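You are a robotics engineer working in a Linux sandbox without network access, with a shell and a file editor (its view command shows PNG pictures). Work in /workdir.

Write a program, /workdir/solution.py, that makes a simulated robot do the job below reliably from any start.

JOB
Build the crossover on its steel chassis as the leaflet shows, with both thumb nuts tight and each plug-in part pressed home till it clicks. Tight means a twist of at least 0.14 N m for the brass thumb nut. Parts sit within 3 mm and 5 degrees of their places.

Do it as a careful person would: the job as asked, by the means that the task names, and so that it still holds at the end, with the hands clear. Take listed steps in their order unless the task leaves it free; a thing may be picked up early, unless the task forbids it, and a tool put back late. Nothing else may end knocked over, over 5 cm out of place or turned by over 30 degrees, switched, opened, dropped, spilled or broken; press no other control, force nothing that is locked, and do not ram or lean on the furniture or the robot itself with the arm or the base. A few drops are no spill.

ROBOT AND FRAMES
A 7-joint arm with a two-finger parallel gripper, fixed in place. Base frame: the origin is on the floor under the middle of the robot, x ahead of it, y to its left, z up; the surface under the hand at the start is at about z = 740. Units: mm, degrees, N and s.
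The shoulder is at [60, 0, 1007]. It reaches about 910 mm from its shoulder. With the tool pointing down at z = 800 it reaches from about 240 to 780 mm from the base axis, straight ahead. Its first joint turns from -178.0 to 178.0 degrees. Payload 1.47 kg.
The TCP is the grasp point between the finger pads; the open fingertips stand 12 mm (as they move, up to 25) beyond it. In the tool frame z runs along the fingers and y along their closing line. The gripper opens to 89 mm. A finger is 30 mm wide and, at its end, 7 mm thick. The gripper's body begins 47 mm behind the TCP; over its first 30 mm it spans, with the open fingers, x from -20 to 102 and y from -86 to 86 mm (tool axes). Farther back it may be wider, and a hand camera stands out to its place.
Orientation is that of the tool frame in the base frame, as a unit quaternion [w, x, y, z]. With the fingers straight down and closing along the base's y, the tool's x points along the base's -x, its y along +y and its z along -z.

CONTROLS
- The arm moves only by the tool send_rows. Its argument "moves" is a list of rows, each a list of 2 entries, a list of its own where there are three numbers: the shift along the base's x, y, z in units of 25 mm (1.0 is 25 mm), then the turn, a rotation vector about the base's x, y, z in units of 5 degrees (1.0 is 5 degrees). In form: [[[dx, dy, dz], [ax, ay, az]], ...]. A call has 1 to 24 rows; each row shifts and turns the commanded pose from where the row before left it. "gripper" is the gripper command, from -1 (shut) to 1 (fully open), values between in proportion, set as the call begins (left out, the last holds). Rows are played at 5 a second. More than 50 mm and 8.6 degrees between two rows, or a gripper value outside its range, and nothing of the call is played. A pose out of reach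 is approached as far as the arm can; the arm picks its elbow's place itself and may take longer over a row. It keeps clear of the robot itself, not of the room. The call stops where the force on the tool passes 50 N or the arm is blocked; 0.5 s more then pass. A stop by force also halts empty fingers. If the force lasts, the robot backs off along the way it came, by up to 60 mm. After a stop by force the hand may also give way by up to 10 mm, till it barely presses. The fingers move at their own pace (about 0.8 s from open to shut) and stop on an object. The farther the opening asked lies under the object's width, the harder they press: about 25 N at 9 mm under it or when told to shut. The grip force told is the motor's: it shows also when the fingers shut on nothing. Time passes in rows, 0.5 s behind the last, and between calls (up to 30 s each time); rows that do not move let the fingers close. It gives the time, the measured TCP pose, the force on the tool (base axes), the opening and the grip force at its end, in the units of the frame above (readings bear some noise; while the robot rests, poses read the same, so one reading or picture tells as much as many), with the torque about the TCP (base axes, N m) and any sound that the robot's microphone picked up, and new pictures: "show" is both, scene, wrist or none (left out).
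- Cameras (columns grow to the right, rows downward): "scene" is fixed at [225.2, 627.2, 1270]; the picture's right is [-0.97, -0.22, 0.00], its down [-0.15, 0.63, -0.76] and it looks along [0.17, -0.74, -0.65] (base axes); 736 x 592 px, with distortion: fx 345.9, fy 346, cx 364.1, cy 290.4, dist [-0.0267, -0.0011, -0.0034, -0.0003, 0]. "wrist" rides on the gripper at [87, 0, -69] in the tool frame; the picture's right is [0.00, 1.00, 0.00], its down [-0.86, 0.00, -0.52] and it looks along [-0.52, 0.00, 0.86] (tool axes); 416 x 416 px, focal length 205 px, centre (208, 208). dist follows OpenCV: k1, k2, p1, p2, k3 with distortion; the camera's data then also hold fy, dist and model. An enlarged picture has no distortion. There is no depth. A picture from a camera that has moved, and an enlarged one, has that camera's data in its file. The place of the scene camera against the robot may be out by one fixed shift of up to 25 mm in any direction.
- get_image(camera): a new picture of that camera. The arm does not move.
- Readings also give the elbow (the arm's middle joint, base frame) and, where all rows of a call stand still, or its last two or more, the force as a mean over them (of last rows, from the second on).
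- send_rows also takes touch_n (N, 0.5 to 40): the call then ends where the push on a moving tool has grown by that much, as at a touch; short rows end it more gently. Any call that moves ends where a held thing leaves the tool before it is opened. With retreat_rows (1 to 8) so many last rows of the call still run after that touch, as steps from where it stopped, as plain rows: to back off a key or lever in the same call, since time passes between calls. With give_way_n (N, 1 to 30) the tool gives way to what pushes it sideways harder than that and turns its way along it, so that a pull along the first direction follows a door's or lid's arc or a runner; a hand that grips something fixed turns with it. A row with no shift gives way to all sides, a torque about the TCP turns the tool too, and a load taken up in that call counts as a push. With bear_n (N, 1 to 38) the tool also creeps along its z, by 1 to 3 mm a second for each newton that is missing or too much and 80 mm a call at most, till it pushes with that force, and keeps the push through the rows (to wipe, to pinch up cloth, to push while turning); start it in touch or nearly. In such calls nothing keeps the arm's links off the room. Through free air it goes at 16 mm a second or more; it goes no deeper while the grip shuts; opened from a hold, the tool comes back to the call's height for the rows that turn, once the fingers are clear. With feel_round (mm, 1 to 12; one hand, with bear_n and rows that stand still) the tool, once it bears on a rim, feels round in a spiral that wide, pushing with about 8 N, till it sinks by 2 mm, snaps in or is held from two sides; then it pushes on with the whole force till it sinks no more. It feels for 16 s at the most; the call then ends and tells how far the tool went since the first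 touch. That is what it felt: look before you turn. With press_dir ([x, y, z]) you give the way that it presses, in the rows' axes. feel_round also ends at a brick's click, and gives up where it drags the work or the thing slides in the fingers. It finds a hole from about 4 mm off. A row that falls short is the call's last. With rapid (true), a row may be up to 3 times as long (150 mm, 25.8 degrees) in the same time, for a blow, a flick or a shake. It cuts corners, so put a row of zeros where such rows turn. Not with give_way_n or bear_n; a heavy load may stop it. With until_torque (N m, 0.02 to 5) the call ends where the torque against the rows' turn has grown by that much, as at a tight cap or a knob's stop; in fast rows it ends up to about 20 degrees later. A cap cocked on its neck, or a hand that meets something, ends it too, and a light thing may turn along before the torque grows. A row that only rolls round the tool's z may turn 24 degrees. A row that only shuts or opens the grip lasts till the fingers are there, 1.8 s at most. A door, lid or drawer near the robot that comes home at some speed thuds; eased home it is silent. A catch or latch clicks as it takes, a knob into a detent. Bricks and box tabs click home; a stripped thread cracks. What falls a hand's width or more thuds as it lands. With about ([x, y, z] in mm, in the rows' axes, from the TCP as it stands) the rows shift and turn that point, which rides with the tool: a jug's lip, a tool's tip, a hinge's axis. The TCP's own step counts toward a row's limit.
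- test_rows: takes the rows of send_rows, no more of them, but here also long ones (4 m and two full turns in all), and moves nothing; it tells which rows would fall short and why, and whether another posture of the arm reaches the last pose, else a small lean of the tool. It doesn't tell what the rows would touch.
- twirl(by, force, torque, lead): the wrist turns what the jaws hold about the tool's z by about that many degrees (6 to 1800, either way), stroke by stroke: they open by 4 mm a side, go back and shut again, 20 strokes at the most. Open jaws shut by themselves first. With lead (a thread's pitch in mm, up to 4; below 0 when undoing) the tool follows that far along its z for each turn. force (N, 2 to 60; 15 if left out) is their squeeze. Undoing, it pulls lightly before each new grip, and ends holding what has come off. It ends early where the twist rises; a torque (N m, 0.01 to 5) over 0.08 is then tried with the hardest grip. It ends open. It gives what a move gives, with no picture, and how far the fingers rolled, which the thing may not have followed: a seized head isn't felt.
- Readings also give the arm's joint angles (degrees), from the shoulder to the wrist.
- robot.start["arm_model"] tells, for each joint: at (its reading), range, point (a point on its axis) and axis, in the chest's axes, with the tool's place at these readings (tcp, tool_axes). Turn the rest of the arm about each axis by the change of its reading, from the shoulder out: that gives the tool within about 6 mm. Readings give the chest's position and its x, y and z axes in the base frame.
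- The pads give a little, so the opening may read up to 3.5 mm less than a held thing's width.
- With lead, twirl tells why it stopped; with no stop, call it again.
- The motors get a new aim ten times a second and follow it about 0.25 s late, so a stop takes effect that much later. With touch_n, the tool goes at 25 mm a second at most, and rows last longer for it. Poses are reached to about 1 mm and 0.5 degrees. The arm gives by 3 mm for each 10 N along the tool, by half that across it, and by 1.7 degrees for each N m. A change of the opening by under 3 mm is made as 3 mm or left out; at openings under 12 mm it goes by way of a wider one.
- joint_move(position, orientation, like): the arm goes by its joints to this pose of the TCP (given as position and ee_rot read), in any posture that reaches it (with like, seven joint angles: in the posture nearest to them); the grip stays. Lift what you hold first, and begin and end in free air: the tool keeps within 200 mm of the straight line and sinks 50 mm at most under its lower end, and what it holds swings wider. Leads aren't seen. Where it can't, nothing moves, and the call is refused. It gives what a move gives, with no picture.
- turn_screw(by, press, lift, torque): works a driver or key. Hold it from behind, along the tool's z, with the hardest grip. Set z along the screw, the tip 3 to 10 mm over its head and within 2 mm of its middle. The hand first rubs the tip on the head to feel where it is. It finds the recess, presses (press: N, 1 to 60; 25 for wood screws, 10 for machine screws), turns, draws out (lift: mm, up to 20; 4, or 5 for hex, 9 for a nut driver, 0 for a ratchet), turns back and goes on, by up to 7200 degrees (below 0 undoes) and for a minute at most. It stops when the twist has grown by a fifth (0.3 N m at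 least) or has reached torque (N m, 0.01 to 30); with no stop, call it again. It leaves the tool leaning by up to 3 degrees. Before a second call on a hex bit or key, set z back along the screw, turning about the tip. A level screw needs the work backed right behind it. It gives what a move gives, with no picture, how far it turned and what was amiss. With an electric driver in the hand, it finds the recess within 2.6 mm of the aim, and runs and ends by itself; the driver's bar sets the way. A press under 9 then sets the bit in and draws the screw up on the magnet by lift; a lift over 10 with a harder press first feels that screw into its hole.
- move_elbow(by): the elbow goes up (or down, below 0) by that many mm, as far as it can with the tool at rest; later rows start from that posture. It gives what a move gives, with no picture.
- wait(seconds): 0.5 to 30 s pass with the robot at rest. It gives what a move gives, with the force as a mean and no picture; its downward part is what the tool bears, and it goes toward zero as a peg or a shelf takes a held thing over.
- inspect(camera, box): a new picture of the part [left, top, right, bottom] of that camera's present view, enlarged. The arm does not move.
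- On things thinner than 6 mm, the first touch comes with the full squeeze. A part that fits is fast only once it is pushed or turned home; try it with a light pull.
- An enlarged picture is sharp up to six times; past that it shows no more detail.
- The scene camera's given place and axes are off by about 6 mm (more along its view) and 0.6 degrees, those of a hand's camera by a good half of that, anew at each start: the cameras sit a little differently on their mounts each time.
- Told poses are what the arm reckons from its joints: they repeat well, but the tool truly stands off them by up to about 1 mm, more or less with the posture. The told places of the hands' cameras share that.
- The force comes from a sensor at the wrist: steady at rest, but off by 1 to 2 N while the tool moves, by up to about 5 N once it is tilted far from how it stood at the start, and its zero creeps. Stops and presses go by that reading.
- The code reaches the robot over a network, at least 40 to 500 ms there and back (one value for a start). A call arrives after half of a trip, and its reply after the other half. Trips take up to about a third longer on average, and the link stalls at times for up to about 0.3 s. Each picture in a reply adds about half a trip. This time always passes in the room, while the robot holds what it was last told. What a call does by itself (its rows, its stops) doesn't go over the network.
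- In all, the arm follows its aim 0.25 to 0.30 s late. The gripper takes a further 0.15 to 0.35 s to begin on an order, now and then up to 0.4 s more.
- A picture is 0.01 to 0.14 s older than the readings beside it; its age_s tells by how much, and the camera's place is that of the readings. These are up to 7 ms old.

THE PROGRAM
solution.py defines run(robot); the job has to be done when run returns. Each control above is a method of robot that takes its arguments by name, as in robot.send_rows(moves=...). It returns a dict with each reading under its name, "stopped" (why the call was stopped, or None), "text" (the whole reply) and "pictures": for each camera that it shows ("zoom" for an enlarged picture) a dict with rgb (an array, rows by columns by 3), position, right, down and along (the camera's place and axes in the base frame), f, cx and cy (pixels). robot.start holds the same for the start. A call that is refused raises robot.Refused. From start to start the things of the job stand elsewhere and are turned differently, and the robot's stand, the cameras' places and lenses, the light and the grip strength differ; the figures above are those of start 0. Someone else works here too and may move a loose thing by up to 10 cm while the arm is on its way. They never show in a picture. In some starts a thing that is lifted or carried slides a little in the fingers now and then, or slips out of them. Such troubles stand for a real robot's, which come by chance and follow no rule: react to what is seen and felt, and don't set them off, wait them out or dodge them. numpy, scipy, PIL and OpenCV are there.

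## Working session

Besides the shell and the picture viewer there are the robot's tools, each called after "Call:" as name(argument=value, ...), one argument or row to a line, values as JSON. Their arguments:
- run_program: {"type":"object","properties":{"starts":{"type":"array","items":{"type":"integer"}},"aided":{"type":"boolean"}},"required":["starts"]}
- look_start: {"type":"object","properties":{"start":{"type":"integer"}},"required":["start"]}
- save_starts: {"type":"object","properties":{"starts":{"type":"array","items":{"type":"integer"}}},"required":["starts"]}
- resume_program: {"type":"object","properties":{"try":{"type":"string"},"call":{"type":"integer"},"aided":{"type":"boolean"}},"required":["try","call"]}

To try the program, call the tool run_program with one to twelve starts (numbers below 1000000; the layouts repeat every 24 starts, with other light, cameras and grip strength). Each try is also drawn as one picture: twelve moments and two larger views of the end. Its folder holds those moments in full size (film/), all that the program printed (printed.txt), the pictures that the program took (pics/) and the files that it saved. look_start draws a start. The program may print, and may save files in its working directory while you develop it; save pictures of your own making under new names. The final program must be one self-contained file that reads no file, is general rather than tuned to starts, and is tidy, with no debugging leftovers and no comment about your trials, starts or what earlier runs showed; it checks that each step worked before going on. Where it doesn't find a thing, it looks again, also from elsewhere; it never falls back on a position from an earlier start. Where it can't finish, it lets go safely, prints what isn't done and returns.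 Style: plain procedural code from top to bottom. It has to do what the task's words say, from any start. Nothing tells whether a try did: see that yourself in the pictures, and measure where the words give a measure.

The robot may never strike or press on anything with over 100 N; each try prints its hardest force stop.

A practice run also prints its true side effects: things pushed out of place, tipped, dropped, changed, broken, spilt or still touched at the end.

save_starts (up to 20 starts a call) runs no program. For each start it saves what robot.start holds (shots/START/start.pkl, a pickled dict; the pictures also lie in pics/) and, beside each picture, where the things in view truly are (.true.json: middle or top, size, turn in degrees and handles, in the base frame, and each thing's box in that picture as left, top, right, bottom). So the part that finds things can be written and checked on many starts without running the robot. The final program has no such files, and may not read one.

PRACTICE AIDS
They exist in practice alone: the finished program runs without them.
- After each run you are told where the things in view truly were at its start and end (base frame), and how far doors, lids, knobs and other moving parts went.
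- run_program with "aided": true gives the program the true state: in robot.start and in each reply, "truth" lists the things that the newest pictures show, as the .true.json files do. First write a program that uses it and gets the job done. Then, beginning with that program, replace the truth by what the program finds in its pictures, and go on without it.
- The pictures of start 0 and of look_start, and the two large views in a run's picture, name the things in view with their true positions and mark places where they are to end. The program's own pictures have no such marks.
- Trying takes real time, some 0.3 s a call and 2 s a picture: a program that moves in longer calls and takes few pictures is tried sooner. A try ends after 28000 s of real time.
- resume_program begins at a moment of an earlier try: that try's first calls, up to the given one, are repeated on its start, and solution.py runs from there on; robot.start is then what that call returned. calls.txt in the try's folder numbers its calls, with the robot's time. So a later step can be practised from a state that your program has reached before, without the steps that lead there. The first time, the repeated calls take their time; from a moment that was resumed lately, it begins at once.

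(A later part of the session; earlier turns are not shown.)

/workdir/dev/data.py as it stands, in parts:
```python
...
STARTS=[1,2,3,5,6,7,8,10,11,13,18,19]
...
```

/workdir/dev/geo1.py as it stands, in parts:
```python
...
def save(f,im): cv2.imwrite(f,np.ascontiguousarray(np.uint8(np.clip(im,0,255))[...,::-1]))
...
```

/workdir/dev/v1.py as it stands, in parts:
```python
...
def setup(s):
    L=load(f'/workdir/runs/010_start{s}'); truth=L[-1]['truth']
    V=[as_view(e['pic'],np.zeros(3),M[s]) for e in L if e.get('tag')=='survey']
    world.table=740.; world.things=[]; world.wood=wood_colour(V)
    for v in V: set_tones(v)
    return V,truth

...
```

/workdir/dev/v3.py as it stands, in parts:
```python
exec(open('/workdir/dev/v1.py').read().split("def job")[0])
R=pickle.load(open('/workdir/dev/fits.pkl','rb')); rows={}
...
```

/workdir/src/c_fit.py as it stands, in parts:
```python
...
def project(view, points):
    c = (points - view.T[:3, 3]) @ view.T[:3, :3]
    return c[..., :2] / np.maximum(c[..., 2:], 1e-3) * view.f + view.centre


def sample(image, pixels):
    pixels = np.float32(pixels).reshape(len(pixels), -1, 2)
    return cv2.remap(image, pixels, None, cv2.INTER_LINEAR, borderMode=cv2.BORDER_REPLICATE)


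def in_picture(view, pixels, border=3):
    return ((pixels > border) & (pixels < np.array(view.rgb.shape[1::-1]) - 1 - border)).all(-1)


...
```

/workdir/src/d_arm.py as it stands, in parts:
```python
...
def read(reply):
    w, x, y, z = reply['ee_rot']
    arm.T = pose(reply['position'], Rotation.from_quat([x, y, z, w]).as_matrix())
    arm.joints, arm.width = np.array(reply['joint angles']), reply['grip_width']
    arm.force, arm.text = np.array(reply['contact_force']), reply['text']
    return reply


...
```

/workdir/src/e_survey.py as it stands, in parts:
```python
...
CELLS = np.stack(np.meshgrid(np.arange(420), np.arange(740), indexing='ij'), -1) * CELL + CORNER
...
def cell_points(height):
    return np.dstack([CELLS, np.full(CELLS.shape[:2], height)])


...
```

```bash
cd /workdir && cat src/c_fit.py src/d_arm.py
```

```text
# ---------------------------------------------------------------- fitting models to pictures

def project(view, points):
    c = (points - view.T[:3, 3]) @ view.T[:3, :3]
    return c[..., :2] / np.maximum(c[..., 2:], 1e-3) * view.f + view.centre


def sample(image, pixels):
    pixels = np.float32(pixels).reshape(len(pixels), -1, 2)
    return cv2.remap(image, pixels, None, cv2.INTER_LINEAR, borderMode=cv2.BORDER_REPLICATE)


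def in_picture(view, pixels, border=3):
    return ((pixels > border) & (pixels < np.array(view.rgb.shape[1::-1]) - 1 - border)).all(-1)


def outline(shape, T, view, others=()):
    """The edge points that a view shows of a thing: places, pixels and unit normals in the picture."""
    eye = apply(inverse(T), view.T[:3, 3])
    edges = shape.edges
    to_eye = unit(eye - edges[:, 0])
    edges = edges[np.maximum((edges[:, 2] * to_eye).sum(1), (edges[:, 3] * to_eye).sum(1)) > 0.08]
    points, along = [edges[:, 0]], [edges[:, 1]]
    for x, y, low, high, diameter in shape.tubes:
        flat = (eye - (x, y, 0)) * (1, 1, 0)
        if np.linalg.norm(flat) > diameter + 0.25 * abs(eye[2]):
            heights = np.arange(low + 1, high - 0.5, 2.0)[:, None]
            for side in (-1, 1):
                out = turn(Z, side * np.degrees(np.arccos(diameter / 2 / np.linalg.norm(flat)))) @ unit(flat)
                points.append(out * diameter / 2 + (x, y, 0) + heights * Z)
                along.append(np.tile(Z, (len(heights), 1)))
    points, along = np.concatenate(points), np.concatenate(along) @ T[:3, :3].T
    shown = ~hidden(shape.solids, eye, points) if len(shape.solids) > 1 else np.ones(len(points), bool)
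    points = apply(T, points)
    pixels = project(view, points)
    shown &= in_picture(view, pixels)
    shown[shown] = ~hidden(others, view.T[:3, 3], points[shown])
    shown[shown] = sample(view.masked, pixels[shown])[:, 0] == 0 if shown.any() else []
    way = unit(project(view, points + 0.1 * along) - pixels)
    return points[shown], pixels[shown], np.stack([-way[:, 1], way[:, 0]], 1)[shown]


def find_edges(view, pixels, normals, reach):
    """Looks along each normal for the likeliest edge; gives its offset in pixels and its quality."""
    steps = np.arange(-np.ceil(reach) - 2, np.ceil(reach) + 2.1)
    lines = pixels[:, None] + steps[None, :, None] * normals[:, None]
    gx, gy = sample(view.gx, lines), sample(view.gy, lines)
    nx, ny = normals[:, None, 0:1], normals[:, None, 1:2]
    across = np.linalg.norm(gx * nx + gy * ny, axis=2)
    aside = np.linalg.norm(gx * ny - gy * nx, axis=2)
    left, mid, right = across[:, :-2], across[:, 1:-1], across[:, 2:]
    offset = steps[1:-1] + np.clip(0.5 * (right - left) / np.maximum(2 * mid - left - right, 1e-6), -0.5, 0.5)
    clean = np.maximum(mid - aside[:, 1:-1], 0) ** 2
    quality = clean / (clean + view.grain ** 2) * ((mid >= left) & (mid >= right))
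    best = np.argmax(quality * np.exp(-(offset / reach) ** 2) * mid ** 0.2, axis=1)
    rows = np.arange(len(pixels))
    return offset[rows, best], quality[rows, best]


def edge_equations(shape, T, view, reach, others):
    """For each edge point: where it is, which way a shift shows, the shift seen (mm), and a weight."""
    points, pixels, normals = outline(shape, T, view, others)
    if len(points) < 4:
        return np.zeros((0, 3)), np.zeros((0, 3)), np.zeros(0), np.zeros(0)
    c = (points - view.T[:3, 3]) @ view.T[:3, :3]
    scale = c[:, 2] / view.f
    reach = max(reach, 1.3 * np.median(scale))
    offset, quality = find_edges(view, pixels, normals, reach / np.median(scale))
    ways = np.c_[normals, -(normals * c[:, :2]).sum(1) / c[:, 2]] @ view.T[:3, :3].T
    shift = offset * scale
    return points, ways, shift, quality / (1 + (2 * shift / reach) ** 2) ** 2


def fit(shape, T, views, reaches=(4, 3, 2, 1.4, 1, 0.7, 0.5), slack=(5, 5, 5, 20, 20, 20), others=()):
    """Moves a model onto the edges in the views; slack tells how far it may be off, in mm and degrees.
    Gives the pose and the share of the model's edges that the pictures bear out."""
    stiffness = 0.5 / np.r_[slack[:3], np.radians(slack[3:])] ** 2
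    gone, support = np.zeros(6), 0.0
    for reach in reaches:
        found = [edge_equations(shape, T, view, reach, others) for view in views]
        points, ways, shift, weight = (np.concatenate(part) for part in zip(*found))
        if len(points) < 8:
            return T, 0.0
        J = np.c_[ways, np.cross(points - T[:3, 3], ways)]
        H = (J.T * weight) @ J
        step = np.linalg.solve(H * (1 + 0.01 * np.eye(6)) + np.diag(stiffness), J.T @ (weight * shift) - stiffness * gone)
        T, gone, support = nudged(T, step), gone + step, weight.mean()
    return T, support


def attitudes(shape):
    """A coarse choice of all the ways in which a part may lie."""
    if not shape.is_round:
        faces = np.eye(3), turn(X, 90), turn(Y, 90)
        leans = [np.eye(3)] + [turn(axis, by) for axis in (X, Y) for by in (-17, 17)]
        return [turn(Z, yaw) @ lean @ face for face in faces for lean in leans for yaw in range(0, 180, 15)]
    rings = [(0, 1), (20, 6), (42, 10), (68, 16), (90, 24)]
    if len(shape.solids) > 1:
        rings += [(115, 14), (150, 8), (180, 1)]
    return [turn(Z, 360 * i / n) @ turn(Y, tilt) for tilt, n in rings for i in range(n)]


def edge_maps(view, shrink):
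    """How strong an edge lies at each pixel of the shrunk picture, for each of eight directions."""
    rgb = cv2.resize(view.rgb, None, fx=shrink, fy=shrink, interpolation=cv2.INTER_AREA)
    gx, gy = cv2.Sobel(rgb, -1, 1, 0, scale=1 / 8), cv2.Sobel(rgb, -1, 0, 1, scale=1 / 8)
    maps = []
    for a in np.arange(8) * np.pi / 8:
        across = np.linalg.norm(gx * np.cos(a) + gy * np.sin(a), axis=2)
        clean = np.maximum(across - 1.5 * np.linalg.norm(gx * np.sin(a) - gy * np.cos(a), axis=2), 0)
        maps.append(cv2.GaussianBlur(cv2.dilate(np.float32(clean / (clean + 1.5 * view.grain)), np.ones((2, 2))), (0, 0), 0.7))
    return np.array(maps)


def search(shape, views, near, spread, floors, z_slack):
    """Tries a part in every attitude at every place within spread of near, lying at one of the heights floors.
    Gives the likeliest poses, refined, each with its support."""
    steps = np.arange(-spread, spread + 0.1, 1.5)
    moves = np.array([(x, y, z - floors[0]) for x in steps for y in steps for z in floors])
    base, layers = np.r_[near[:2], floors[0] + shape.size.min() / 2], []
    for view in views:
        shrink = min(1.0, 1.3 * np.linalg.norm(view.T[:3, 3] - base) / view.f)
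        shifts = np.rint((project(view, base + moves) - project(view, base)) * shrink).astype(int)
        pad = np.abs(shifts).max() + 1
        maps = np.pad(edge_maps(view, shrink), ((0, 0), (pad, pad), (pad, pad)), constant_values=0.2)
        layers.append((view, shrink, pad, maps, shifts @ (1, maps.shape[2])))
    found = [[] for _ in floors]
    for R in attitudes(shape):
        T, score = pose((*near[:2], floors[0] - underside(placed(pose(R=R), shape.solids))), R), np.zeros(len(moves))
        for view, shrink, pad, maps, shifts in layers:
            _, pixels, normals = (a[::2] for a in outline(shape, T, view))
            if len(pixels) > 4:
                u, v = np.rint((pixels.T + 0.5) * shrink - 0.5).astype(int) + pad
                way = np.rint(np.arctan2(normals[:, 1], normals[:, 0]) * 8 / np.pi).astype(int) % 8
                score += maps.ravel()[np.ravel_multi_index((way, v, u), maps.shape)[:, None] + shifts].mean(0)
        for i, level in enumerate(found):
            best = score[i::len(floors)].argmax() * len(floors) + i
            level.append((score[best], shifted(T, moves[best])))
    return [fit(shape, T, views, (3, 2.5, 2, 1.5, 1.2, 1, 0.7, 0.5, 0.5), (3, 3, z_slack, 20, 20, 20))
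            for level in found for _, T in sorted(level, key=lambda f: -f[0])[:8]]


def tone(rgb):
    red, green, blue = np.moveaxis(np.log(rgb + 4.0), -1, 0)
    return np.stack([red - green, green - blue, green], -1)


def likeness(tones, kind):
    middle, spread = np.float32(TONES[kind])
    return np.exp(-0.5 * (((tones - middle) / spread) ** 2).sum(-1))


def as_view(picture, offset, mount):
    """A picture made ready for fitting; offset and mount correct the camera's told pose."""
    axes = np.array([picture['right'], picture['down'], picture['along']]).T
    told = pose(picture['position'] - offset, Rotation.from_matrix(axes).as_matrix())
    rgb = cv2.GaussianBlur(np.float32(picture['rgb']), (0, 0), 0.8)
    gx, gy = cv2.Sobel(rgb, -1, 1, 0, scale=1 / 8), cv2.Sobel(rgb, -1, 0, 1, scale=1 / 8)
    grain = max(2.0, 3 * float(np.median(np.linalg.norm(gx, axis=2))))
    return SimpleNamespace(told=told, T=told @ mount, f=picture['f'], rgb=rgb, gx=gx, gy=gy, grain=grain,
                           centre=np.array([picture['cx'], picture['cy']]) - 0.5,
                           masked=np.zeros(rgb.shape[:2], np.uint8))

# ---------------------------------------------------------------- the arm and the hand

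class Setback(Exception):
    """Something did not go as planned; the step is tried again from a new look."""


arm = SimpleNamespace()       # the robot, its last readings, its commanded pose and what it holds
world = SimpleNamespace()     # what is known of the bench

OPEN = 88.8
CAMERA = pose((87, 0, -69), Rotation.from_matrix(np.array([[0, 1, 0], [-0.857, 0, -0.516], [-0.516, 0, 0.857]]).T).as_matrix())
DOWN = np.diag([1.0, -1.0, -1.0])     # fingers down, camera on the far side


def fingertip(width):
    """How far the fingertips stand beyond the TCP; they swing on 55 mm links."""
    return float(np.sqrt(55 ** 2 - (width / 2 - 9) ** 2) - 30.1)


def finger_solids(width):
    tip, solids = fingertip(width), []
    for side in (-1, 1):
        for low, high, inner, outer, across in ((0, 19, 0, 7, 30), (19, 38, 0, 13, 31), (38, 70, 1, 33, 22)):
            middle = (0, side * (width + inner + outer) / 2, tip - (low + high) / 2)
            solids.append(block(middle, (across, outer - inner, high - low)))
    return solids


def body_solids(width):
    return [block((0, 0, -70), (42, max(width + 84, 100), 46)), block((0, 0, -122), (76, 96, 90)),
            block((86, 0, -75), (36, 44, 44)), block((55, 0, -105), (50, 24, 40)), block((-55, 0, -110), (40, 44, 56))]


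def skin(solids, gap):
    """Points all over the faces of some boxes."""
    points = []
    for S, half, _ in solids:
        grid = np.stack(np.meshgrid(*(np.linspace(-h, h, int(np.ceil(2 * h / gap)) + 1) for h in half)), -1).reshape(-1, 3)
        points.append(apply(S, grid[np.isclose(np.abs(grid), half).any(1)]))
    return np.concatenate(points)


def forward(joints):
    """The tool's pose, and a point on each joint's axis with that axis."""
    turns = Rotation.from_rotvec(arm.axes * np.radians(joints - arm.rest)[:, None]).as_matrix()
    T, points, axes = np.eye(4), [], []
    for point, axis, R in zip(arm.points, arm.axes, turns):
        points.append(apply(T, point))
        axes.append(T[:3, :3] @ axis)
        T = T @ pose(point - R @ point, R)
    return T @ arm.rest_tool, np.array(points), np.array(axes)


def tool_pose(p, yaw, tilt=0.0):
    """Fingers down with the camera towards the heading yaw; a positive tilt raises the camera."""
    return pose(p, turn(Z, yaw) @ turn(Y, -tilt) @ DOWN)


def bearing(p):
    return heading(p - arm.points[0])


def radius(p):
    return np.linalg.norm((p - arm.points[0])[..., :2], axis=-1)


def roll_and_lean(T):
    """Splits a tool's orientation into its roll from the arm's own heading and its lean from the vertical."""
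    z = T[:3, 2]
    lean = unit(np.cross(-Z, z)) * np.radians(angle(-Z, z))
    yaw = heading(Rotation.from_rotvec(-lean).apply(T[:3, 0]))
    return wrap(yaw - bearing(T[:3, 3])), turn(Z, -yaw) @ lean


def posture(T):
    """Joint angles that reach T with the elbow up and clear of all limits, or None."""
    roll = roll_and_lean(T)[0]
    if abs(roll) > 160 or radius(T[:3, 3] - 247 * T[:3, 2]) > 720:
        return None
    joints, free = np.array([bearing(T[:3, 3]), 30, 0, 90, 0, 60, -roll]), [0, 1, 3, 4, 5, 6]
    for _ in range(30):
        at, points, axes = forward(joints)
        miss = np.r_[T[:3, 3] - at[:3, 3], 300 * rotvec(T[:3, :3] @ at[:3, :3].T)]
        if np.linalg.norm(miss) < 0.5:
            within = (joints > arm.limits[:, 0] + 8) & (joints < arm.limits[:, 1] - 8)
            return joints if within.all() and np.linalg.norm(points[5] - points[1]) < 636 else None
        J = np.c_[np.cross(axes, at[:3, 3] - points), 300 * axes].T[:, free]
        step = np.degrees(np.linalg.solve(J.T @ J + 100 * np.eye(6), J.T @ miss))
        joints[free] += step * min(1, 20 / np.abs(step).max())
    return None


def read(reply):
    w, x, y, z = reply['ee_rot']
    arm.T = pose(reply['position'], Rotation.from_quat([x, y, z, w]).as_matrix())
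    arm.joints, arm.width = np.array(reply['joint angles']), reply['grip_width']
    arm.force, arm.text = np.array(reply['contact_force']), reply['text']
    return reply


def control(name, **arguments):
    """A call that leaves the tool wherever it comes to rest."""
    reply = read(getattr(arm.robot, name)(**arguments))
    arm.aim = arm.T
    return reply


def between(a, b, s):
    """The pose at the share s of the way from a to b; the wrist rolls the way that its joint allows."""
    (roll_a, lean_a), (roll_b, lean_b) = roll_and_lean(a), roll_and_lean(b)
    p = a[:3, 3] + s * (b[:3, 3] - a[:3, 3])
    lean = Rotation.from_rotvec(lean_a + s * (lean_b - lean_a)).as_matrix()
    return pose(p, turn(Z, bearing(p) + roll_a + s * (roll_b - roll_a)) @ lean @ DOWN)


def row(a, b):
    return [((b[:3, 3] - a[:3, 3]) / 25).tolist(), (np.degrees(rotvec(b[:3, :3] @ a[:3, :3].T)) / 5).tolist()]


def leg(a, b, pace):
    """Poses from a to b, one for each row."""
    for count in itertools.count(max(1, int(np.ceil(np.linalg.norm(b[:3, 3] - a[:3, 3]) / pace)))):
        poses = [between(a, b, i / count) for i in range(count + 1)]
        if all(np.linalg.norm(row(p, q)[1]) < 1.68 for p, q in zip(poses, poses[1:])):
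            return poses[1:]


def follow(goals, pace=45.0, width=None, **options):
    """Moves through the goals in straight lines, by pace mm a row. Gives why it stopped early, or None."""
    poses = [arm.aim]
    for goal in goals:
        poses += leg(poses[-1], goal, pace)
    if width is not None:
        options['gripper'] = float(np.clip(2 * width / OPEN - 1, -1, 1))
    for i in range(0, len(poses) - 1, 24):
        part = poses[i:i + 25]
        reply = read(arm.robot.send_rows(moves=[row(a, b) for a, b in zip(part, part[1:])], **options))
        if reply['stopped']:
            arm.aim = arm.T
            return reply['stopped']
    miss = np.r_[arm.T[:3, 3] - poses[-1][:3, 3], rotvec(arm.T[:3, :3] @ poses[-1][:3, :3].T)]
    arm.aim = nudged(poses[-1], miss * (0.3 if np.linalg.norm(miss[:3]) < 1.5 else 1.0))
    return None


def move(*goals, **options):
    stopped = follow(goals, **options)
    if stopped:
        raise Setback(f'a move was cut short: {stopped}')


def grip(width):
    move(arm.aim, width=width)


def lowest(T):
    """The height of the lowest point of the hand, with what it holds, at the pose T."""
    solids = finger_solids(40) + body_solids(OPEN)
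    if arm.held:
        solids += placed(arm.hold, arm.held.shape.solids)
    return min(S[2, 3] - np.abs(S[2, :3]) @ half for S, half, _ in placed(T, solids))


def raised(T):
    """T, lifted until the hand passes over all that stands on the bench."""
    return shifted(T, Z * max(0.0, world.table + 72 - lowest(T)))


def travel(goal, width=None):
    """Straight up, across and down to the goal."""
    start, end = raised(arm.aim), raised(goal)
    way = [raised(between(start, end, s)) for s in (0, 0.25, 0.5, 0.75)] + [end, goal]
    if abs(roll_and_lean(start)[1] - roll_and_lean(end)[1]).max() < 0.1:
        way = [start, end, goal]
    way = [b for a, b in zip([arm.aim] + way, way) if not np.allclose(a, b, atol=1e-3)]
    move(*way, goal, width=width)
    if abs(arm.joints[2]) > 25 and arm.joints[1] > 15:
        read(arm.robot.move_elbow(by=100))
    if np.linalg.norm(arm.T[:3, 3] - goal[:3, 3]) > 3:
        move(goal, goal)
    if np.linalg.norm(arm.T[:3, 3] - goal[:3, 3]) > 6:
        raise Setback('the arm did not get there')


def swing_to(goal):
    """Goes by the joints, which leaves the elbow up."""
    x, y, z, w = Rotation.from_matrix(goal[:3, :3]).as_quat().tolist()
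    control('joint_move', position=goal[:3, 3].tolist(), orientation=[w, x, y, z], like=posture(goal).tolist())


def wake(robot):
    described, chest = robot.start['arm_model'], np.array(robot.start['chest position'])
    arm.robot, arm.held, arm.hold, arm.mount = robot, None, None, np.eye(4)
    arm.rest, arm.limits = np.array(described['at']), np.array(described['range'])
    arm.points, arm.axes = np.array(described['point']) + chest, unit(described['axis'])
    arm.rest_tool = pose(described['tcp'] + chest, Rotation.from_matrix(np.array(described['tool_axes']).T).as_matrix())
    read(robot.start)
    arm.aim = arm.T


def snap(box):
    """An enlarged picture from the wrist camera, with the hand's own outline masked."""
    view = as_view(arm.robot.inspect(camera='wrist', box=[int(round(b)) for b in box])['pictures']['zoom'], arm.mount)
    view.tool, view.width = view.told @ inverse(CAMERA), arm.width
    mask_hand(view)
    return view


def mask_hand(view):
    for solid in finger_solids(view.width) + body_solids(view.width)[:1]:
        corners = project(view, apply(view.tool, skin([solid], 200)))
        cv2.fillConvexPoly(view.masked, cv2.convexHull(np.int32(np.clip(corners, -5000, 5000))), 1)
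    grow = 2 * int(view.f * 0.008) + 1
    view.masked = cv2.dilate(view.masked, np.ones((grow, grow), np.uint8))


def snap_at(point, half_size):
    """A picture of what lies within half_size mm of a point."""
    start = arm.robot.start['pictures']['wrist']
    side = start['rgb'].shape[0]
    seen = apply(inverse(arm.T @ CAMERA @ arm.mount), point)
    half = np.clip(half_size * start['f'] / seen[2], side / 12 + 1, side / 2)
    u, v = np.clip(seen[:2] / seen[2] * start['f'] + (start['cx'], start['cy']), half, side - half)
    return snap((u - half, v - half, u + half, v + half))
```

```bash
cd /workdir && cat src/e_survey.py dev/ed.py dev/log.py dev/data.py
```

```text
# ---------------------------------------------------------------- finding the things on the bench

CELL, CORNER = 2.0, np.array([180.0, -640.0])      # a map of the bench, x along its rows
CELLS = np.stack(np.meshgrid(np.arange(420), np.arange(740), indexing='ij'), -1) * CELL + CORNER
NEEDED = {'large coil': 1, 'small coil': 1, **dict.fromkeys(SOCKETS, 1), 'nut': 2, 'spacer': 4}


def thing(kind, T, score=1.0):
    return SimpleNamespace(kind=kind, shape=MODELS[kind], T=T, score=score, fitted=False)


def solids_but(*left_out):
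    return [solid for t in world.things if not any(t is other for other in left_out) for solid in placed(t.T, t.shape.solids)]


def on_map(image, points):
    return sample(image, ((points[..., :2] - CORNER) / CELL)[..., ::-1].reshape(-1, 1, 2)[:32000])[:, 0]


def cell_points(height):
    return np.dstack([CELLS, np.full(CELLS.shape[:2], height)])


def from_above(view, height):
    """A view's colours laid out on the map, and where it has any."""
    pixels = project(view, cell_points(height))
    seen = in_picture(view, pixels, 1) & (sample(view.masked, pixels) == 0)
    return sample(view.tones, pixels), seen


def set_tones(view):
    """Takes the colour cast and the exposure out of a view, by the wood in it; glare counts as white."""
    tones = tone(view.rgb) - np.float32([*world.wood, 0])
    wood = np.abs(tones[..., :2]).max(-1) < 0.05
    tones[..., 2] -= np.percentile(tones[wood, 2] if wood.mean() > 0.08 else tones[..., 2], 88) - 0.1
    tones[(view.rgb > (245, 232, 200)).all(-1), :2] = (-0.135, -0.18)
    view.tones = tones


def wood_colour(views):
    """The commonest warm colour."""
    tones = np.concatenate([tone(view.rgb[::3, ::3]).reshape(-1, 3) for view in views])
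    counts = np.float32(np.histogram2d(tones[:, 0], tones[:, 1], 60, [(0.05, 0.65), (0.15, 0.75)])[0])
    peak = np.unravel_index(cv2.GaussianBlur(counts, (0, 0), 1.5).argmax(), counts.shape)
    return np.array(peak) * 0.01 + (0.055, 0.155)


def colour_map(layers, kind):
    total = sum(likeness(tones, kind) * seen for tones, seen in layers)
    return np.float32(total / np.maximum(sum(seen.astype(int) for _, seen in layers), 1))


def peaks(image, apart, count):
    """The highest places of a map, which may be a coarser one."""
    image, found, step = image.copy(), [], len(CELLS) // len(image)
    for _ in range(count):
        i, j = np.unravel_index(image.argmax(), image.shape)
        found.append((float(image[i, j]), CELLS[i * step, j * step]))
        cv2.circle(image, (int(j), int(i)), int(apart / CELL / step), -9.0, -1)
    return found


def oblong(length, width, yaw, cell):
    grid = np.stack(np.meshgrid(*[np.arange(-200, 201, cell)] * 2, indexing='ij'), -1) @ turn(Z, yaw)[:2, :2]
    return np.float32((np.abs(grid) < (length / 2, width / 2)).all(-1))


def footprints(things, margin):
    covered = np.zeros(CELLS.shape[:2], np.uint8)
    for t in things:
        corners = apply(t.T, [(x, y, 0) * (t.shape.size / 2 + margin) for x in (-1, 1) for y in (-1, 1)])
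        cv2.fillConvexPoly(covered, cv2.convexHull(np.int32(np.rint((corners[:, 1::-1] - CORNER[::-1]) / CELL))), 1)
    return covered > 0


def find_plate(kind, views, layers, height):
    """Finds one of the large flat things as an oblong of its colour, then by its edges."""
    shape, others, guesses = MODELS[kind], solids_but(), []
    colour = (colour_map(layers, kind) * ~footprints(world.things, 0))[::2, ::2]
    for yaw in range(0, 180, 4):
        inner = oblong(*shape.size[:2], yaw, 2 * CELL)
        border = oblong(*shape.size[:2] + 20, yaw, 2 * CELL) - inner
        match = cv2.filter2D(colour, -1, inner / inner.sum() - 0.6 * border / border.sum(), borderType=cv2.BORDER_CONSTANT)
        guesses += [(score, place, yaw) for score, place in peaks(match, 100, 2)]
    guesses.sort(key=lambda guess: -guess[0])
    leans, slack = [np.eye(3)], (9, 9, 0.3, 0.02, 0.02, 5)
    if kind == 'board':
        leans, slack = leans + [turn(axis, by) for axis in (X, Y) for by in (-7, 7)], (9, 9, 9, 5, 5, 5)
    tried, best = [], thing(kind, None, 0.0)
    for score, place, yaw in guesses:
        if len(tried) == 4 or score * 0.6 < best.score:
            break
        if all(np.linalg.norm(place - p) > 25 or abs(wrap(2 * (yaw - y))) > 12 for p, y in tried):
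            tried.append((place, yaw))
            near = views_of(views, np.r_[place, height], 4, -20)
            for flip, lean in itertools.product((0, 180), leans):
                T = pose((*place, height), lean @ turn(Z, yaw + flip))
                T, support = fit(shape, T, near, (12, 9, 6, 4, 3, 2, 1.5, 1.2, 1.2), slack, others)
                if support * score > best.score:
                    best = thing(kind, T, support * score)
    return best


def views_of(views, point, most, border):
    shown = [view for view in views if in_picture(view, project(view, point), border)]
    return sorted(shown, key=lambda view: np.linalg.norm(view.T[:3, 3] - point))[:most]


def map_clutter(layers):
    """Maps how far each place lies inside or outside whatever is neither bench nor part of the job."""
    wood = np.max([likeness(tones, 'wood') * seen for tones, seen in layers], 0) > 0.3
    wood = cv2.morphologyEx(np.uint8(wood), cv2.MORPH_OPEN, np.ones((7, 7), np.uint8))
    _, patch, stats, _ = cv2.connectedComponentsWithStats(wood | footprints([t for t in world.things if t.kind not in NEEDED], 10))
    bench = np.uint8(patch == 1 + stats[1:, cv2.CC_STAT_AREA].argmax())
    other = cv2.morphologyEx(1 - bench, cv2.MORPH_OPEN, np.ones((37, 37), np.uint8))
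    world.inside = cv2.distanceTransform(other, cv2.DIST_L2, 3) * CELL
    world.outside = cv2.distanceTransform(1 - other, cv2.DIST_L2, 3) * CELL


def floors_near(point):
    """The heights at which something near a point may lie."""
    floors, covered = [world.table], world.table
    for t in world.things:
        if t.kind not in NEEDED:
            local = apply(inverse(t.T), point) * (1, 1, 0)
            within, height = (t.shape.size / 2 - np.abs(local))[:2].min(), apply(t.T, local)[2]
            floors += [height] * bool(within > -15)
            covered = max(covered, height * (within > 12))
    return sorted({round(height) for height in floors if height >= covered})


def colour_match(kind, T, views):
    shape = MODELS[kind]
    points = apply(T, [np.array(p) * shape.size * 0.26 for p in itertools.product((-1, 0, 1), repeat=3)])
    shares = [likeness(sample(view.tones, project(view, points))[:, 0], kind).mean() for view in views]
    return float(np.max(shares) + np.mean(shares)) / 2


def sunk(part):
    """How deep a part would lie inside the bench or the large things, where it seems to be."""
    points = apply(part.T, part.shape.edges[:, 0])
    plates = [solid for t in world.things if t.kind not in NEEDED for solid in placed(t.T, t.shape.solids[:1])]
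    return -min(distance(plates, points).min(), points[:, 2].min() - world.table)


def recognise(kind, views, near, spread, z_slack):
    """The likeliest pose of a part near a place, scored by its edges and its colour."""
    fits = search(MODELS[kind], views, near, spread, floors_near(near), z_slack)
    parts = [thing(kind, T, support * colour_match(kind, T, views) ** 0.5) for T, support in fits]
    return max(parts, key=lambda part: part.score - 0.1 * max(sunk(part) - 2, 0))


def blobs(kind, layers, allowed, count):
    """Where there are patches of a part's colour and size."""
    blur, strength = np.sort(MODELS[kind].size)[1:].mean() / 3.2 / CELL, []
    for tones, seen in layers:
        colour = likeness(tones, kind) * seen
        strength.append((cv2.GaussianBlur(colour, (0, 0), blur) - cv2.GaussianBlur(colour, (0, 0), 2.2 * blur)) * seen)
    return peaks(np.max(strength, 0) * allowed, 20, count)


def stands_free(part):
    """Whether a part lies clear of the other parts and of the studs' collars."""
    core = apply(part.T, [np.array(p) * part.shape.size * 0.2 for p in itertools.product((-1, 1), repeat=3)])
    others = [t for t in world.things if t is not part and t.kind in (*NEEDED, 'chassis')]
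    return distance([s for t in others for s in placed(t.T, t.shape.solids[t.kind == 'chassis':])], core).min() > 0


def find_parts(wanted, views, left_out):
    """Adds loose parts to what is known; wanted tells how many of each kind, left_out where not to look."""
    layers, found = [from_above(view, world.table + 15) for view in views], []
    for kind, count in wanted.items():
        clear_cases = 0
        for strength, place in blobs(kind, layers, ~left_out & (world.outside > 8), count + 6):
            if strength < 0.04 or clear_cases == count:
                break
            point = np.r_[place, world.table + 15]
            part = recognise(kind, views_of(views, point, 2, 12) or views_of(views, point, 1, -5), point, 10.5, 0.25)
            part.score *= min(1, strength / 0.25)
            if part.score > 0.15 and stands_free(part) and all(t.kind != kind or np.linalg.norm(t.T - part.T) > 8 for t in found):
                found.append(part)
                clear_cases += part.score > 0.4
    wanted = dict(wanted)
    for part in sorted(found, key=lambda t: -t.score):
        if wanted[part.kind] and stands_free(part):
            wanted[part.kind] -= 1
            world.things.append(part)
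    return found
import re
class F:
    def __init__(s,p): s.p='/workdir/src/'+p; s.t=open(s.p).read()
    def __enter__(s): return s
    def __exit__(s,*a):
        if a[0] is None: open(s.p,'w').write(s.t.rstrip()+'\n')
    def fn(s,name,new):
        m=re.search(r'^def '+name+r'\(.*?(?=^[^\s]|\Z)',s.t,re.S|re.M)
        m=re.search(r'^def '+name+r'\(.*?\n(?=\n*(?:^[^\s]|\Z))',s.t,re.S|re.M); assert m,name
        s.t=s.t[:m.start()]+(new.strip('\n')+'\n' if new.strip() else '')+(s.t[m.end():] if new.strip() else s.t[m.end():].lstrip('\n'))
    def rep(s,a,b):
        assert s.t.count(a)==1,(s.t.count(a),a); s.t=s.t.replace(a,b)

# ---- dev logging
import pickle, time
LOG=[]; TAG=['']
_as_view=as_view
def as_view(picture,mount):
    LOG.append(dict(tag=TAG[0],pic=picture,mount=mount.copy(),width=arm.width,q=arm.joints.tolist(),T=arm.T.copy()))
    return _as_view(picture,mount)
def dump(**kw): pickle.dump(LOG+([kw] if kw else []),open('log.pkl','wb'))
exec(open('/workdir/dev/geo1.py').read())
def kind(t):
    n,s=t['name'],t['size']
    if 'spacer' in n: return 'spacer'
    if 'nut' in n: return 'nut'
    if 'large' in n: return 'large coil'
    if 'small' in n: return 'small coil'
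    if n.startswith('can'): return 'blue can' if max(s)>36 else 'black can'
    if 'film' in n: return 'yellow capacitor' if max(s)>32 else 'red capacitor'
    if 'resistor' in n: return 'white resistor' if max(s)>40 else 'grey resistor'
    if 'plug' in n: return 'terminal plug'
    if 'chassis' in n: return 'chassis'
    if n=='circuit board': return 'board'
    return n
STARTS=[1,2,3,5,6,7,8,10,11,13,18,19]
def closeups(s):
    L=load(f'/workdir/runs/010_start{s}'); out=[]
    for e in L:
        if isinstance(e.get('tag'),dict):
            if out and out[-1][0]==e['tag']: out[-1][1].append(e)
            else: out.append((e['tag'],[e]))
    return out
```

```bash
cd /workdir && cat dev/geo1.py dev/v1.py dev/f3.py dev/f4.py dev/mock.py dev/t1.py; ls runs; cat runs/010_start1/calls.txt | head -30
```

```text
import sys; sys.path.insert(0,'/workdir/dev')
import pickle,glob
exec(open('/workdir/src/a_geom.py').read()+open('/workdir/src/b_models.py').read()+open('/workdir/src/c_fit.py').read())
_av=as_view
def as_view(p,m,off=np.zeros(3)): return _av(p,off,m)
def load(d): return pickle.load(open(d+'/log.pkl','rb'))
def save(f,im): cv2.imwrite(f,np.ascontiguousarray(np.uint8(np.clip(im,0,255))[...,::-1]))
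def draw(view,items,k=2):
    im=cv2.resize(np.uint8(view.rgb),None,fx=k,fy=k,interpolation=cv2.INTER_CUBIC)
    for shape,T in items:
        for p in outline(shape,T,view)[1]:
            cv2.circle(im,tuple(int(round(x)) for x in ((p+0.5)*k-0.5)*16),14,(255,0,255),-1,cv2.LINE_AA,4)
    return im
def calib(pairs,mount,reaches=(5,4,3,2,1.5,1,1,0.7,0.7,0.7)):
    # pairs: list of [shape,T,views]
    n=len(pairs); gone=np.zeros(6); st=0.5/np.r_[3,3,3,np.radians([.4,.4,.4])]**2
    for reach in reaches:
        H=np.zeros((6*n+6,)*2); g=np.zeros(6*n+6); sup=[]
        for i,(shape,T,views) in enumerate(pairs):
            for v in views:
                v.T=v.told@mount
                P,W,s,w=edge_equations(shape,T,v,reach,())
                if not len(P): continue
                J=np.zeros((len(P),6*n+6)); J[:,6*i:6*i+6]=np.c_[W,np.cross(P-T[:3,3],W)]
                J[:,-6:]=-np.c_[W@v.told[:3,:3],np.cross(P-v.T[:3,3],W)@v.told[:3,:3]]
                H+=(J.T*w)@J; g+=J.T@(w*s); sup.append(w.mean())
        H+=np.eye(len(g))*1e-3; H[-6:,-6:]+=np.diag(st)*10; g[-6:]-=st*10*gone
        d=np.linalg.solve(H,g); gone+=d[-6:]; mount=nudged(mount,d[-6:])
        for i in range(n): pairs[i][1]=nudged(pairs[i][1],d[6*i:6*i+6])
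    for _,_,views in pairs:
        for v in views: v.T=v.told@mount
    return mount,np.round(sup,2)
def show(T): return np.round(T[:3,3],2), np.round(Rotation.from_matrix(T[:3,:3]).as_euler('xyz',degrees=True),2)
exec(open('/workdir/dev/data.py').read()); as_view=_av
exec(open('/workdir/src/d_arm.py').read()+open('/workdir/src/e_survey.py').read())
import time
np.set_printoptions(suppress=True,linewidth=200)
M=pickle.load(open('/workdir/dev/mounts.pkl','rb'))
def setup(s):
    L=load(f'/workdir/runs/010_start{s}'); truth=L[-1]['truth']
    V=[as_view(e['pic'],np.zeros(3),M[s]) for e in L if e.get('tag')=='survey']
    world.table=740.; world.things=[]; world.wood=wood_colour(V)
    for v in V: set_tones(v)
    return V,truth

def job(s):
    cv2.setNumThreads(1); t0=time.process_time(); V,truth=setup(s); out=f'{s}'
    layers=[from_above(v,750) for v in V]
    import os; cache=f'/tmp/plates{s}.pkl'
    if not os.path.exists(cache):
        for k,h in (('board',760),('chassis',748),('parts mat',748),('board rest',748)): world.things.append(find_plate(k,V,layers,h))
        pickle.dump(world.things,open(cache,'wb'))
    world.things=[]
    for t in pickle.load(open(cache,'rb')):
        k=t.kind; world.things.append(t); out+=f' {t.score:.2f}'
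        tr=[x for x in truth if kind(x)==k]
        if tr and (np.linalg.norm(t.T[:2,3]-tr[0]['centre'][:2])>5 or abs(wrap(heading(t.T[:3,0])-tr[0]['yaw']))>2): out+=' BAD '+k
    map_clutter(layers); t1=time.process_time()
    found=find_parts(NEEDED,V,footprints(world.things[:1],-4)); out+=f' t={t1-t0:.1f},{time.process_time()-t1:.1f}'
    def true(t): return [x for x in truth if kind(x)==t.kind and np.linalg.norm(t.T[:3,3]-x['centre'])<9]
    for t in world.things[4:]:
        out+='' if true(t) and t.score>0.33 else f' {t.kind} {t.score:.2f}'+('' if true(t) else f' FALSE{t.T[:3,3].round()}')
    for x in truth:
        if kind(x) in NEEDED and not any(x in true(t) for t in world.things[4:]): out+=f'\n   MISSED {kind(x)} {x["centre"]} {[round(float(t.score),2) for t in found if x in true(t)]}'
    out+=' next: '+' '.join(f'{t.kind[:6]} {t.score:.2f}{t.T[:3,3].round()}' for t in sorted(found,key=lambda t:-t.score) if not true(t) and stands_free(t) and t.score>0.25)
    im=np.zeros(CELLS.shape[:2]+(3,),np.float32)
    for v in V[::-1]:
        px=project(v,cell_points(745)); ok=in_picture(v,px); im[ok]=sample(v.rgb,px)[ok]
    im[(world.inside>0)&(world.inside<4)]=(255,0,255)
    return out,cv2.resize(im[::-1,::-1],None,fx=0.5,fy=0.5,interpolation=cv2.INTER_AREA)
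if __name__=='__main__':
    from multiprocessing import Pool
    R=Pool(2).map(job,STARTS); print('\n'.join(r[0] for r in R))
    save('/tmp/m.png',np.vstack([np.hstack([r[1] for r in R[i:i+4]]) for i in (0,4,8)]))
exec(open("/workdir/dev/s1.py").read().split("if __name__")[0]); exec(open('/workdir/src/d_arm.py').read())
np.set_printoptions(suppress=True,linewidth=200)
CAMERA=pose((86.7,0,-69.5),turn(Z,90)@turn(X,-31.13))
M=pickle.load(open('/workdir/dev/mounts.pkl','rb'))
def lines(p):
    tip=12.0; out=[]
    for s in (-1,1):
        f=np.array([1,0,0.]); 
        out+=[line_edge((-11,s*(44.4+p[0]),tip),(11,s*(44.4+p[1]),tip),f,f,1.0),
              line_edge((-15,s*(44.4+p[2]),tip-4),(-15,s*(44.4+p[3]),tip-33),f,f,1.0),
              line_edge((15,s*46,tip+p[4]),(15,s*50,tip+p[4]),f,f,0.5),
              line_edge((15,s*(51.4+p[5]),tip-3),(15,s*(51.4+p[6]),tip-15),f,f,0.7)]
    return out
if __name__=='__main__':
    V={s:as_view(pickle.load(open(f'/workdir/shots/{s}/start.pkl','rb'))['pictures']['wrist'],np.eye(4)) for s in range(20)}
    p=np.zeros(7)
    for it in range(4):
        res=[[] for _ in range(7)]; Ms={}
        for s,v in V.items():
            tool=v.told@inverse(CAMERA); L=lines(p); shape=model(L,[])
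            best=max((fit(shape,tool@pose(d),[v],(3,2,1.5,1,1,.7,.7,.5),(5,5,5,.03,.03,.03)) for d in [(0,0,0),(0,0,3),(0,0,-3),(2,0,0),(-2,0,0),(3,0,-5),(-3,0,5)]),key=lambda f:f[1])
            T=best[0]; Ms[s]=inverse(CAMERA)@inverse(T)@v.told
            if it==3: print(s,*show(Ms[s]),round(best[1],2),*(show(M[s]) if s in M else ''))
            for j in range(7):
                q=p.copy(); q[j]+=1; A=np.concatenate(L); B=np.concatenate(lines(q))
                if len(A)!=len(B): continue
                P,W,sh,w=edge_equations(shape,T,v,0.7,())
                if len(P)!=len(A): continue
                d=((B[:,0]-A[:,0])@T[:3,:3].T*W).sum(1)
                res[j].append((w*d*sh).sum()/(w*d*d).sum())
        p+=0.7*np.array([np.median(r) if r else 0 for r in res]); print(p.round(2),np.mean([m[:3,3] for m in Ms.values()],0).round(2))
    pickle.dump(Ms,open('/workdir/dev/mounts_f.pkl','wb'))
exec(open('/workdir/dev/f3.py').read().replace("__name__=='__main__'","0"))
MF=pickle.load(open('/workdir/dev/mounts_f.pkl','rb')); R=pickle.load(open('/workdir/dev/fits.pkl','rb'))
def calib2(pairs,reaches=(3,2,1.5,1,1,0.7,0.7,0.7)):
    # turn the camera about the point between the fingers
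    n=len(pairs); pivot=inverse(CAMERA)@pose((0,0,0)); rot=np.zeros(3); base=[[v.T.copy() for v in views] for _,_,views in pairs]
    for reach in reaches:
        H=np.eye(6*n+3)*1e-3; g=np.zeros(6*n+3)
        for i,(shape,T,views) in enumerate(pairs):
            for v in views:
                P,W,s,w=edge_equations(shape,T,v,reach,())
                if not len(P): continue
                tool=v.T@pivot
                J=np.zeros((len(P),6*n+3)); J[:,6*i:6*i+6]=np.c_[W,np.cross(P-T[:3,3],W)]
                J[:,-3:]=-np.cross(P-tool[:3,3],W)@tool[:3,:3]
                H+=(J.T*w)@J; g+=J.T@(w*s)
        st=0.5/np.radians(.3)**2; H[-3:,-3:]+=np.eye(3)*st; g[-3:]-=st*rot
        d=np.linalg.solve(H,g); rot+=d[-3:]
        for i in range(n):
            pairs[i][1]=nudged(pairs[i][1],d[6*i:6*i+6])
            for v,b in zip(pairs[i][2],base[i]): v.T=b@pivot@nudged(np.eye(4),np.r_[0,0,0,rot])@inverse(pivot)
    return pivot@nudged(np.eye(4),np.r_[0,0,0,rot])@inverse(pivot),np.degrees(rot)
out={}
for s in (1,2,5,6,7,10,11,13,18):
    L=load(f'/workdir/runs/010_start{s}'); truth=L[-1]['truth']; L=L[:-1]
    off=np.mean([(as_view(e['pic'],np.eye(4)).told@inverse(CAMERA))[:3,3]-e['T'][:3,3] for e in L],0)
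    def mk(e,m):
        v=as_view(e['pic'],m); v.T=shifted(v.T,-off); return v
    def ev(m):
        E=[]
        for (t,es),r in zip(closeups(s),[r for r in R if r[0]==s]):
            if r[4]<0.35 or r[5]>8: continue
            T,sup=fit(MODELS[r[1]],r[3],[mk(e,m) for e in es],(3,2,1.5,1,1,.7,.5,.5),(20,20,20,20,20,20))
            E.append(np.r_[T[:3,3]-t['centre'],sup])
        return f'{np.median(E,0).round(2)} sd {np.std(E,0)[:3].round(1)}'
    c=[t for t in truth if 'chassis' in t['name']][0]; T=pose((*c['centre'][:2],748),turn(Z,c['yaw']))
    pairs=[[MODELS['chassis'],T,[mk(e,MF[s]) for e in L if e['tag']=='calib']]]
    dm,rot=calib2(pairs); out[s]=(MF[s]@dm,off)
    print(s,'fingers',ev(MF[s]),'| +chassis',rot.round(2),(pairs[0][1]-T)[:3,3].round(1),ev(MF[s]@dm))
pickle.dump(out,open('/workdir/dev/mounts_c.pkl','wb'))
# minimal kinematic mock to catch crashes before a real run
import sys,pickle,json,numpy as np,runpy
from scipy.spatial.transform import Rotation as Rot
class Mock:
    class Refused(Exception): pass
    def __init__(s,k):
        s.start=pickle.load(open(f'/workdir/shots/{k}/start.pkl','rb')); s.start['truth']=json.load(open(f'/workdir/shots/{k}/pics/000_scene.true.json'))['things']
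        s.p=np.array(s.start['position']); q=s.start['ee_rot']; s.R=Rot.from_quat(q[1:]+q[:1]); s.t=0; s.w=88.8; s.n=0
    def rep(s):
        q=s.R.as_quat(); s.n+=1; s.t+=0.7
        return {'position':s.p.tolist(),'ee_rot':[q[3],*q[:3]],'joint angles':[0,20,0,90,0,60,0],'grip_width':s.w,'contact_force':[0,0,0],'text':'','stopped':None,'time':s.t,'pictures':{}}
    def send_rows(s,moves,gripper=None,**k):
        assert 1<=len(moves)<=24; json.dumps([moves,gripper,k])
        for d,a in moves:
            assert np.linalg.norm(d)<=2 and np.linalg.norm(a)<=1.72
            s.p=s.p+25*np.array(d); s.R=Rot.from_rotvec(5*np.array(a),degrees=True)*s.R; s.t+=0.2
        if gripper is not None: s.w=44.4*(1+gripper)
        return s.rep()
    def joint_move(s,position,orientation,like):
        json.dumps([position,orientation,like]); s.p=np.array(position); s.R=Rot.from_quat(orientation[1:]+orientation[:1]); return s.rep()
    def wait(s,seconds): return s.rep()
    def inspect(s,camera,box):
        json.dumps(box); assert min(box)>=0 and max(box)<=416,box
        R=s.R.as_matrix(); k=416/(box[2]-box[0])
        return {'pictures':{'zoom':dict(rgb=s.start['pictures']['wrist']['rgb'],position=s.p+R@[87,0,-69],right=R[:,1],down=R@[-.857,0,-.516],along=R@[-.516,0,.857],f=205*k,cx=(208-box[0])*k,cy=(208-box[1])*k)}}
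import os; os.chdir('/tmp')
m=Mock(int(sys.argv[1])); runpy.run_path('/workdir/solution.py')['run'](m); print('ok',m.n,m.t)
def run(robot):
    wake(robot); world.table=740.
    truth={}
    def note(r):
        for t in r.get('truth',[]):
            if 'size' in t: truth[(t['name'],tuple(t['centre']))]=t
    note(robot.start)
    orig=robot.inspect
    def insp(**kw):
        r=orig(**kw); note(r); return r
    robot.inspect=insp
    TAG[0]='survey'
    st=[(545,y,25) for y in (-270,-90,90,270,450)]+[(490,y,10) for y in (540,360,180,0,-180)]
    for i,(x,y,t) in enumerate(st):
        g=tool_pose((x+(45 if abs(y)<300 and t>20 else 0),y,1010),0,t)
        swing_to(g) if i==0 else travel(g)
        snap((88,0,328,240))
    t0=robot.wait(seconds=0.5)['time']
    TAG[0]='calib'
    c=np.array([t for t in truth.values() if 'chassis' in t['name']][0]['centre'])
    p=c*min(1,600/radius(c)); p[2]=900
    for roll in (-135,-45,45,135):
        travel(tool_pose(p,bearing(p)+roll)); snap_at(c-[0,0,20],165)
    rng=np.random.default_rng(1); bad=[]
    todo=[t for t in truth.values() if t['size'][0]<60]
    todo.sort(key=lambda t:t['centre'][1])
    for t in todo:
        c=np.array(t['centre']); TAG[0]=t
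        for k in range(2):
            roll=rng.uniform(-80,80)*k
            for roll,tilt in [(roll,0),(roll,12),(0,12),(0,24),(0,36)]:
                g=tool_pose(c,bearing(c)+roll,tilt)
                g=raised(g@pose([-30*(1-k),60*(1-k)*np.sign(c[1]),-20]))
                if posture(g) is not None and lowest(g)>800: break
            try: travel(g)
            except Setback as e: bad.append((t['name'],str(e)[:80])); continue
            snap_at(c,65)
    dump(truth=list(truth.values()))
    print(t0,bad,arm.joints)
002_start0
003_start0
004_start0
005_start8
006_start0
006_start12
006_start19
006_start4
006_start6
006_start8
007_start0
007_start19
007_start4
008_start12
009_start11
010_start1
010_start10
010_start11
010_start13
010_start18
010_start19
010_start2
010_start3
010_start5
010_start6
010_start7
010_start8
1 3.0 s joint_move
2 3.5 s inspect
3 6.0 s send_rows
4 6.5 s inspect
5 8.9 s send_rows
6 9.4 s inspect
7 11.7 s send_rows
8 12.1 s inspect
9 14.6 s send_rows
10 16.2 s move_elbow
11 16.7 s inspect
12 19.0 s send_rows
13 19.4 s inspect
14 21.9 s send_rows
15 22.3 s inspect
16 24.8 s send_rows
17 25.2 s inspect
18 27.7 s send_rows
19 28.2 s inspect
20 30.4 s send_rows
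21 30.9 s inspect
22 32.6 s wait
23 37.0 s send_rows
24 37.5 s inspect
25 41.2 s send_rows
26 41.7 s inspect
27 45.4 s send_rows
28 45.9 s inspect
29 49.6 s send_rows
30 51.1 s move_elbow
```

View /workdir/start0/pics/000_scene.png

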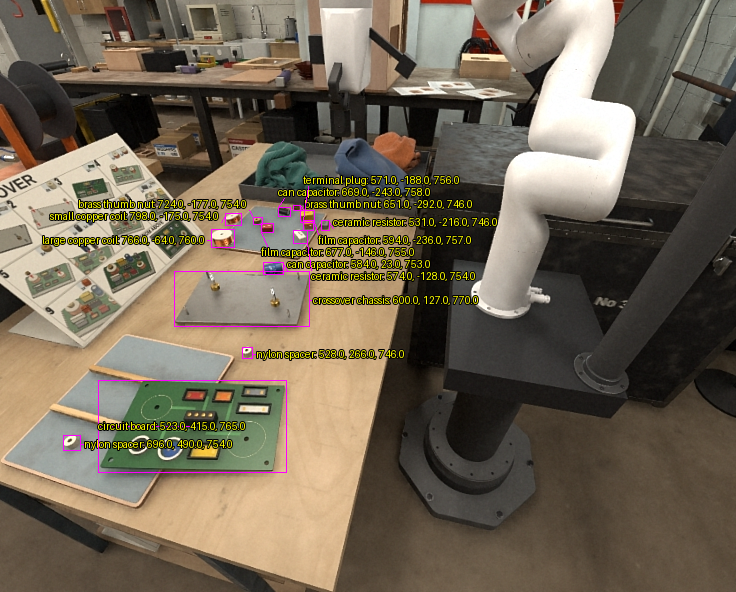

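View /workdir/start0/pics/000_wrist.png

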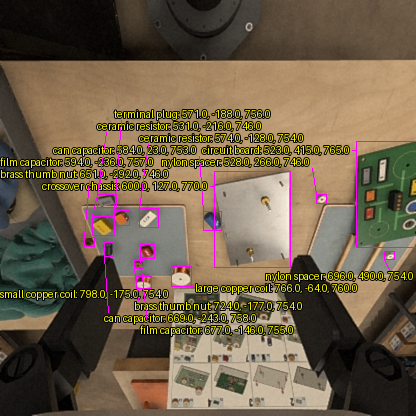

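```bash
cd /workdir && export OMP_NUM_THREADS=1 OPENBLAS_NUM_THREADS=1 && cat > /tmp/lay.py <<'EOF'
exec(open('/workdir/dev/v1.py').read().replace("__name__=='__main__'","0"))
ims=[]
for s in STARTS:
    V,truth=setup(s)
    im=np.zeros(CELLS.shape[:2]+(3,),np.float32)
    for v in V[::-1]:
        px=project(v,cell_points(748)); ok=in_picture(v,px); im[ok]=sample(v.rgb,px)[ok]
    im=np.ascontiguousarray(im[30:390,60:700][::-1,::-1]); cv2.putText(im,str(s),(5,25),0,0.9,(255,255,0),2)
    ims.append(im)
save('/tmp/m.png',np.vstack([np.hstack(ims[i:i+3]) for i in (0,3,6,9)]))
EOF
python3 /tmp/lay.py
```

```text
(no output)
```

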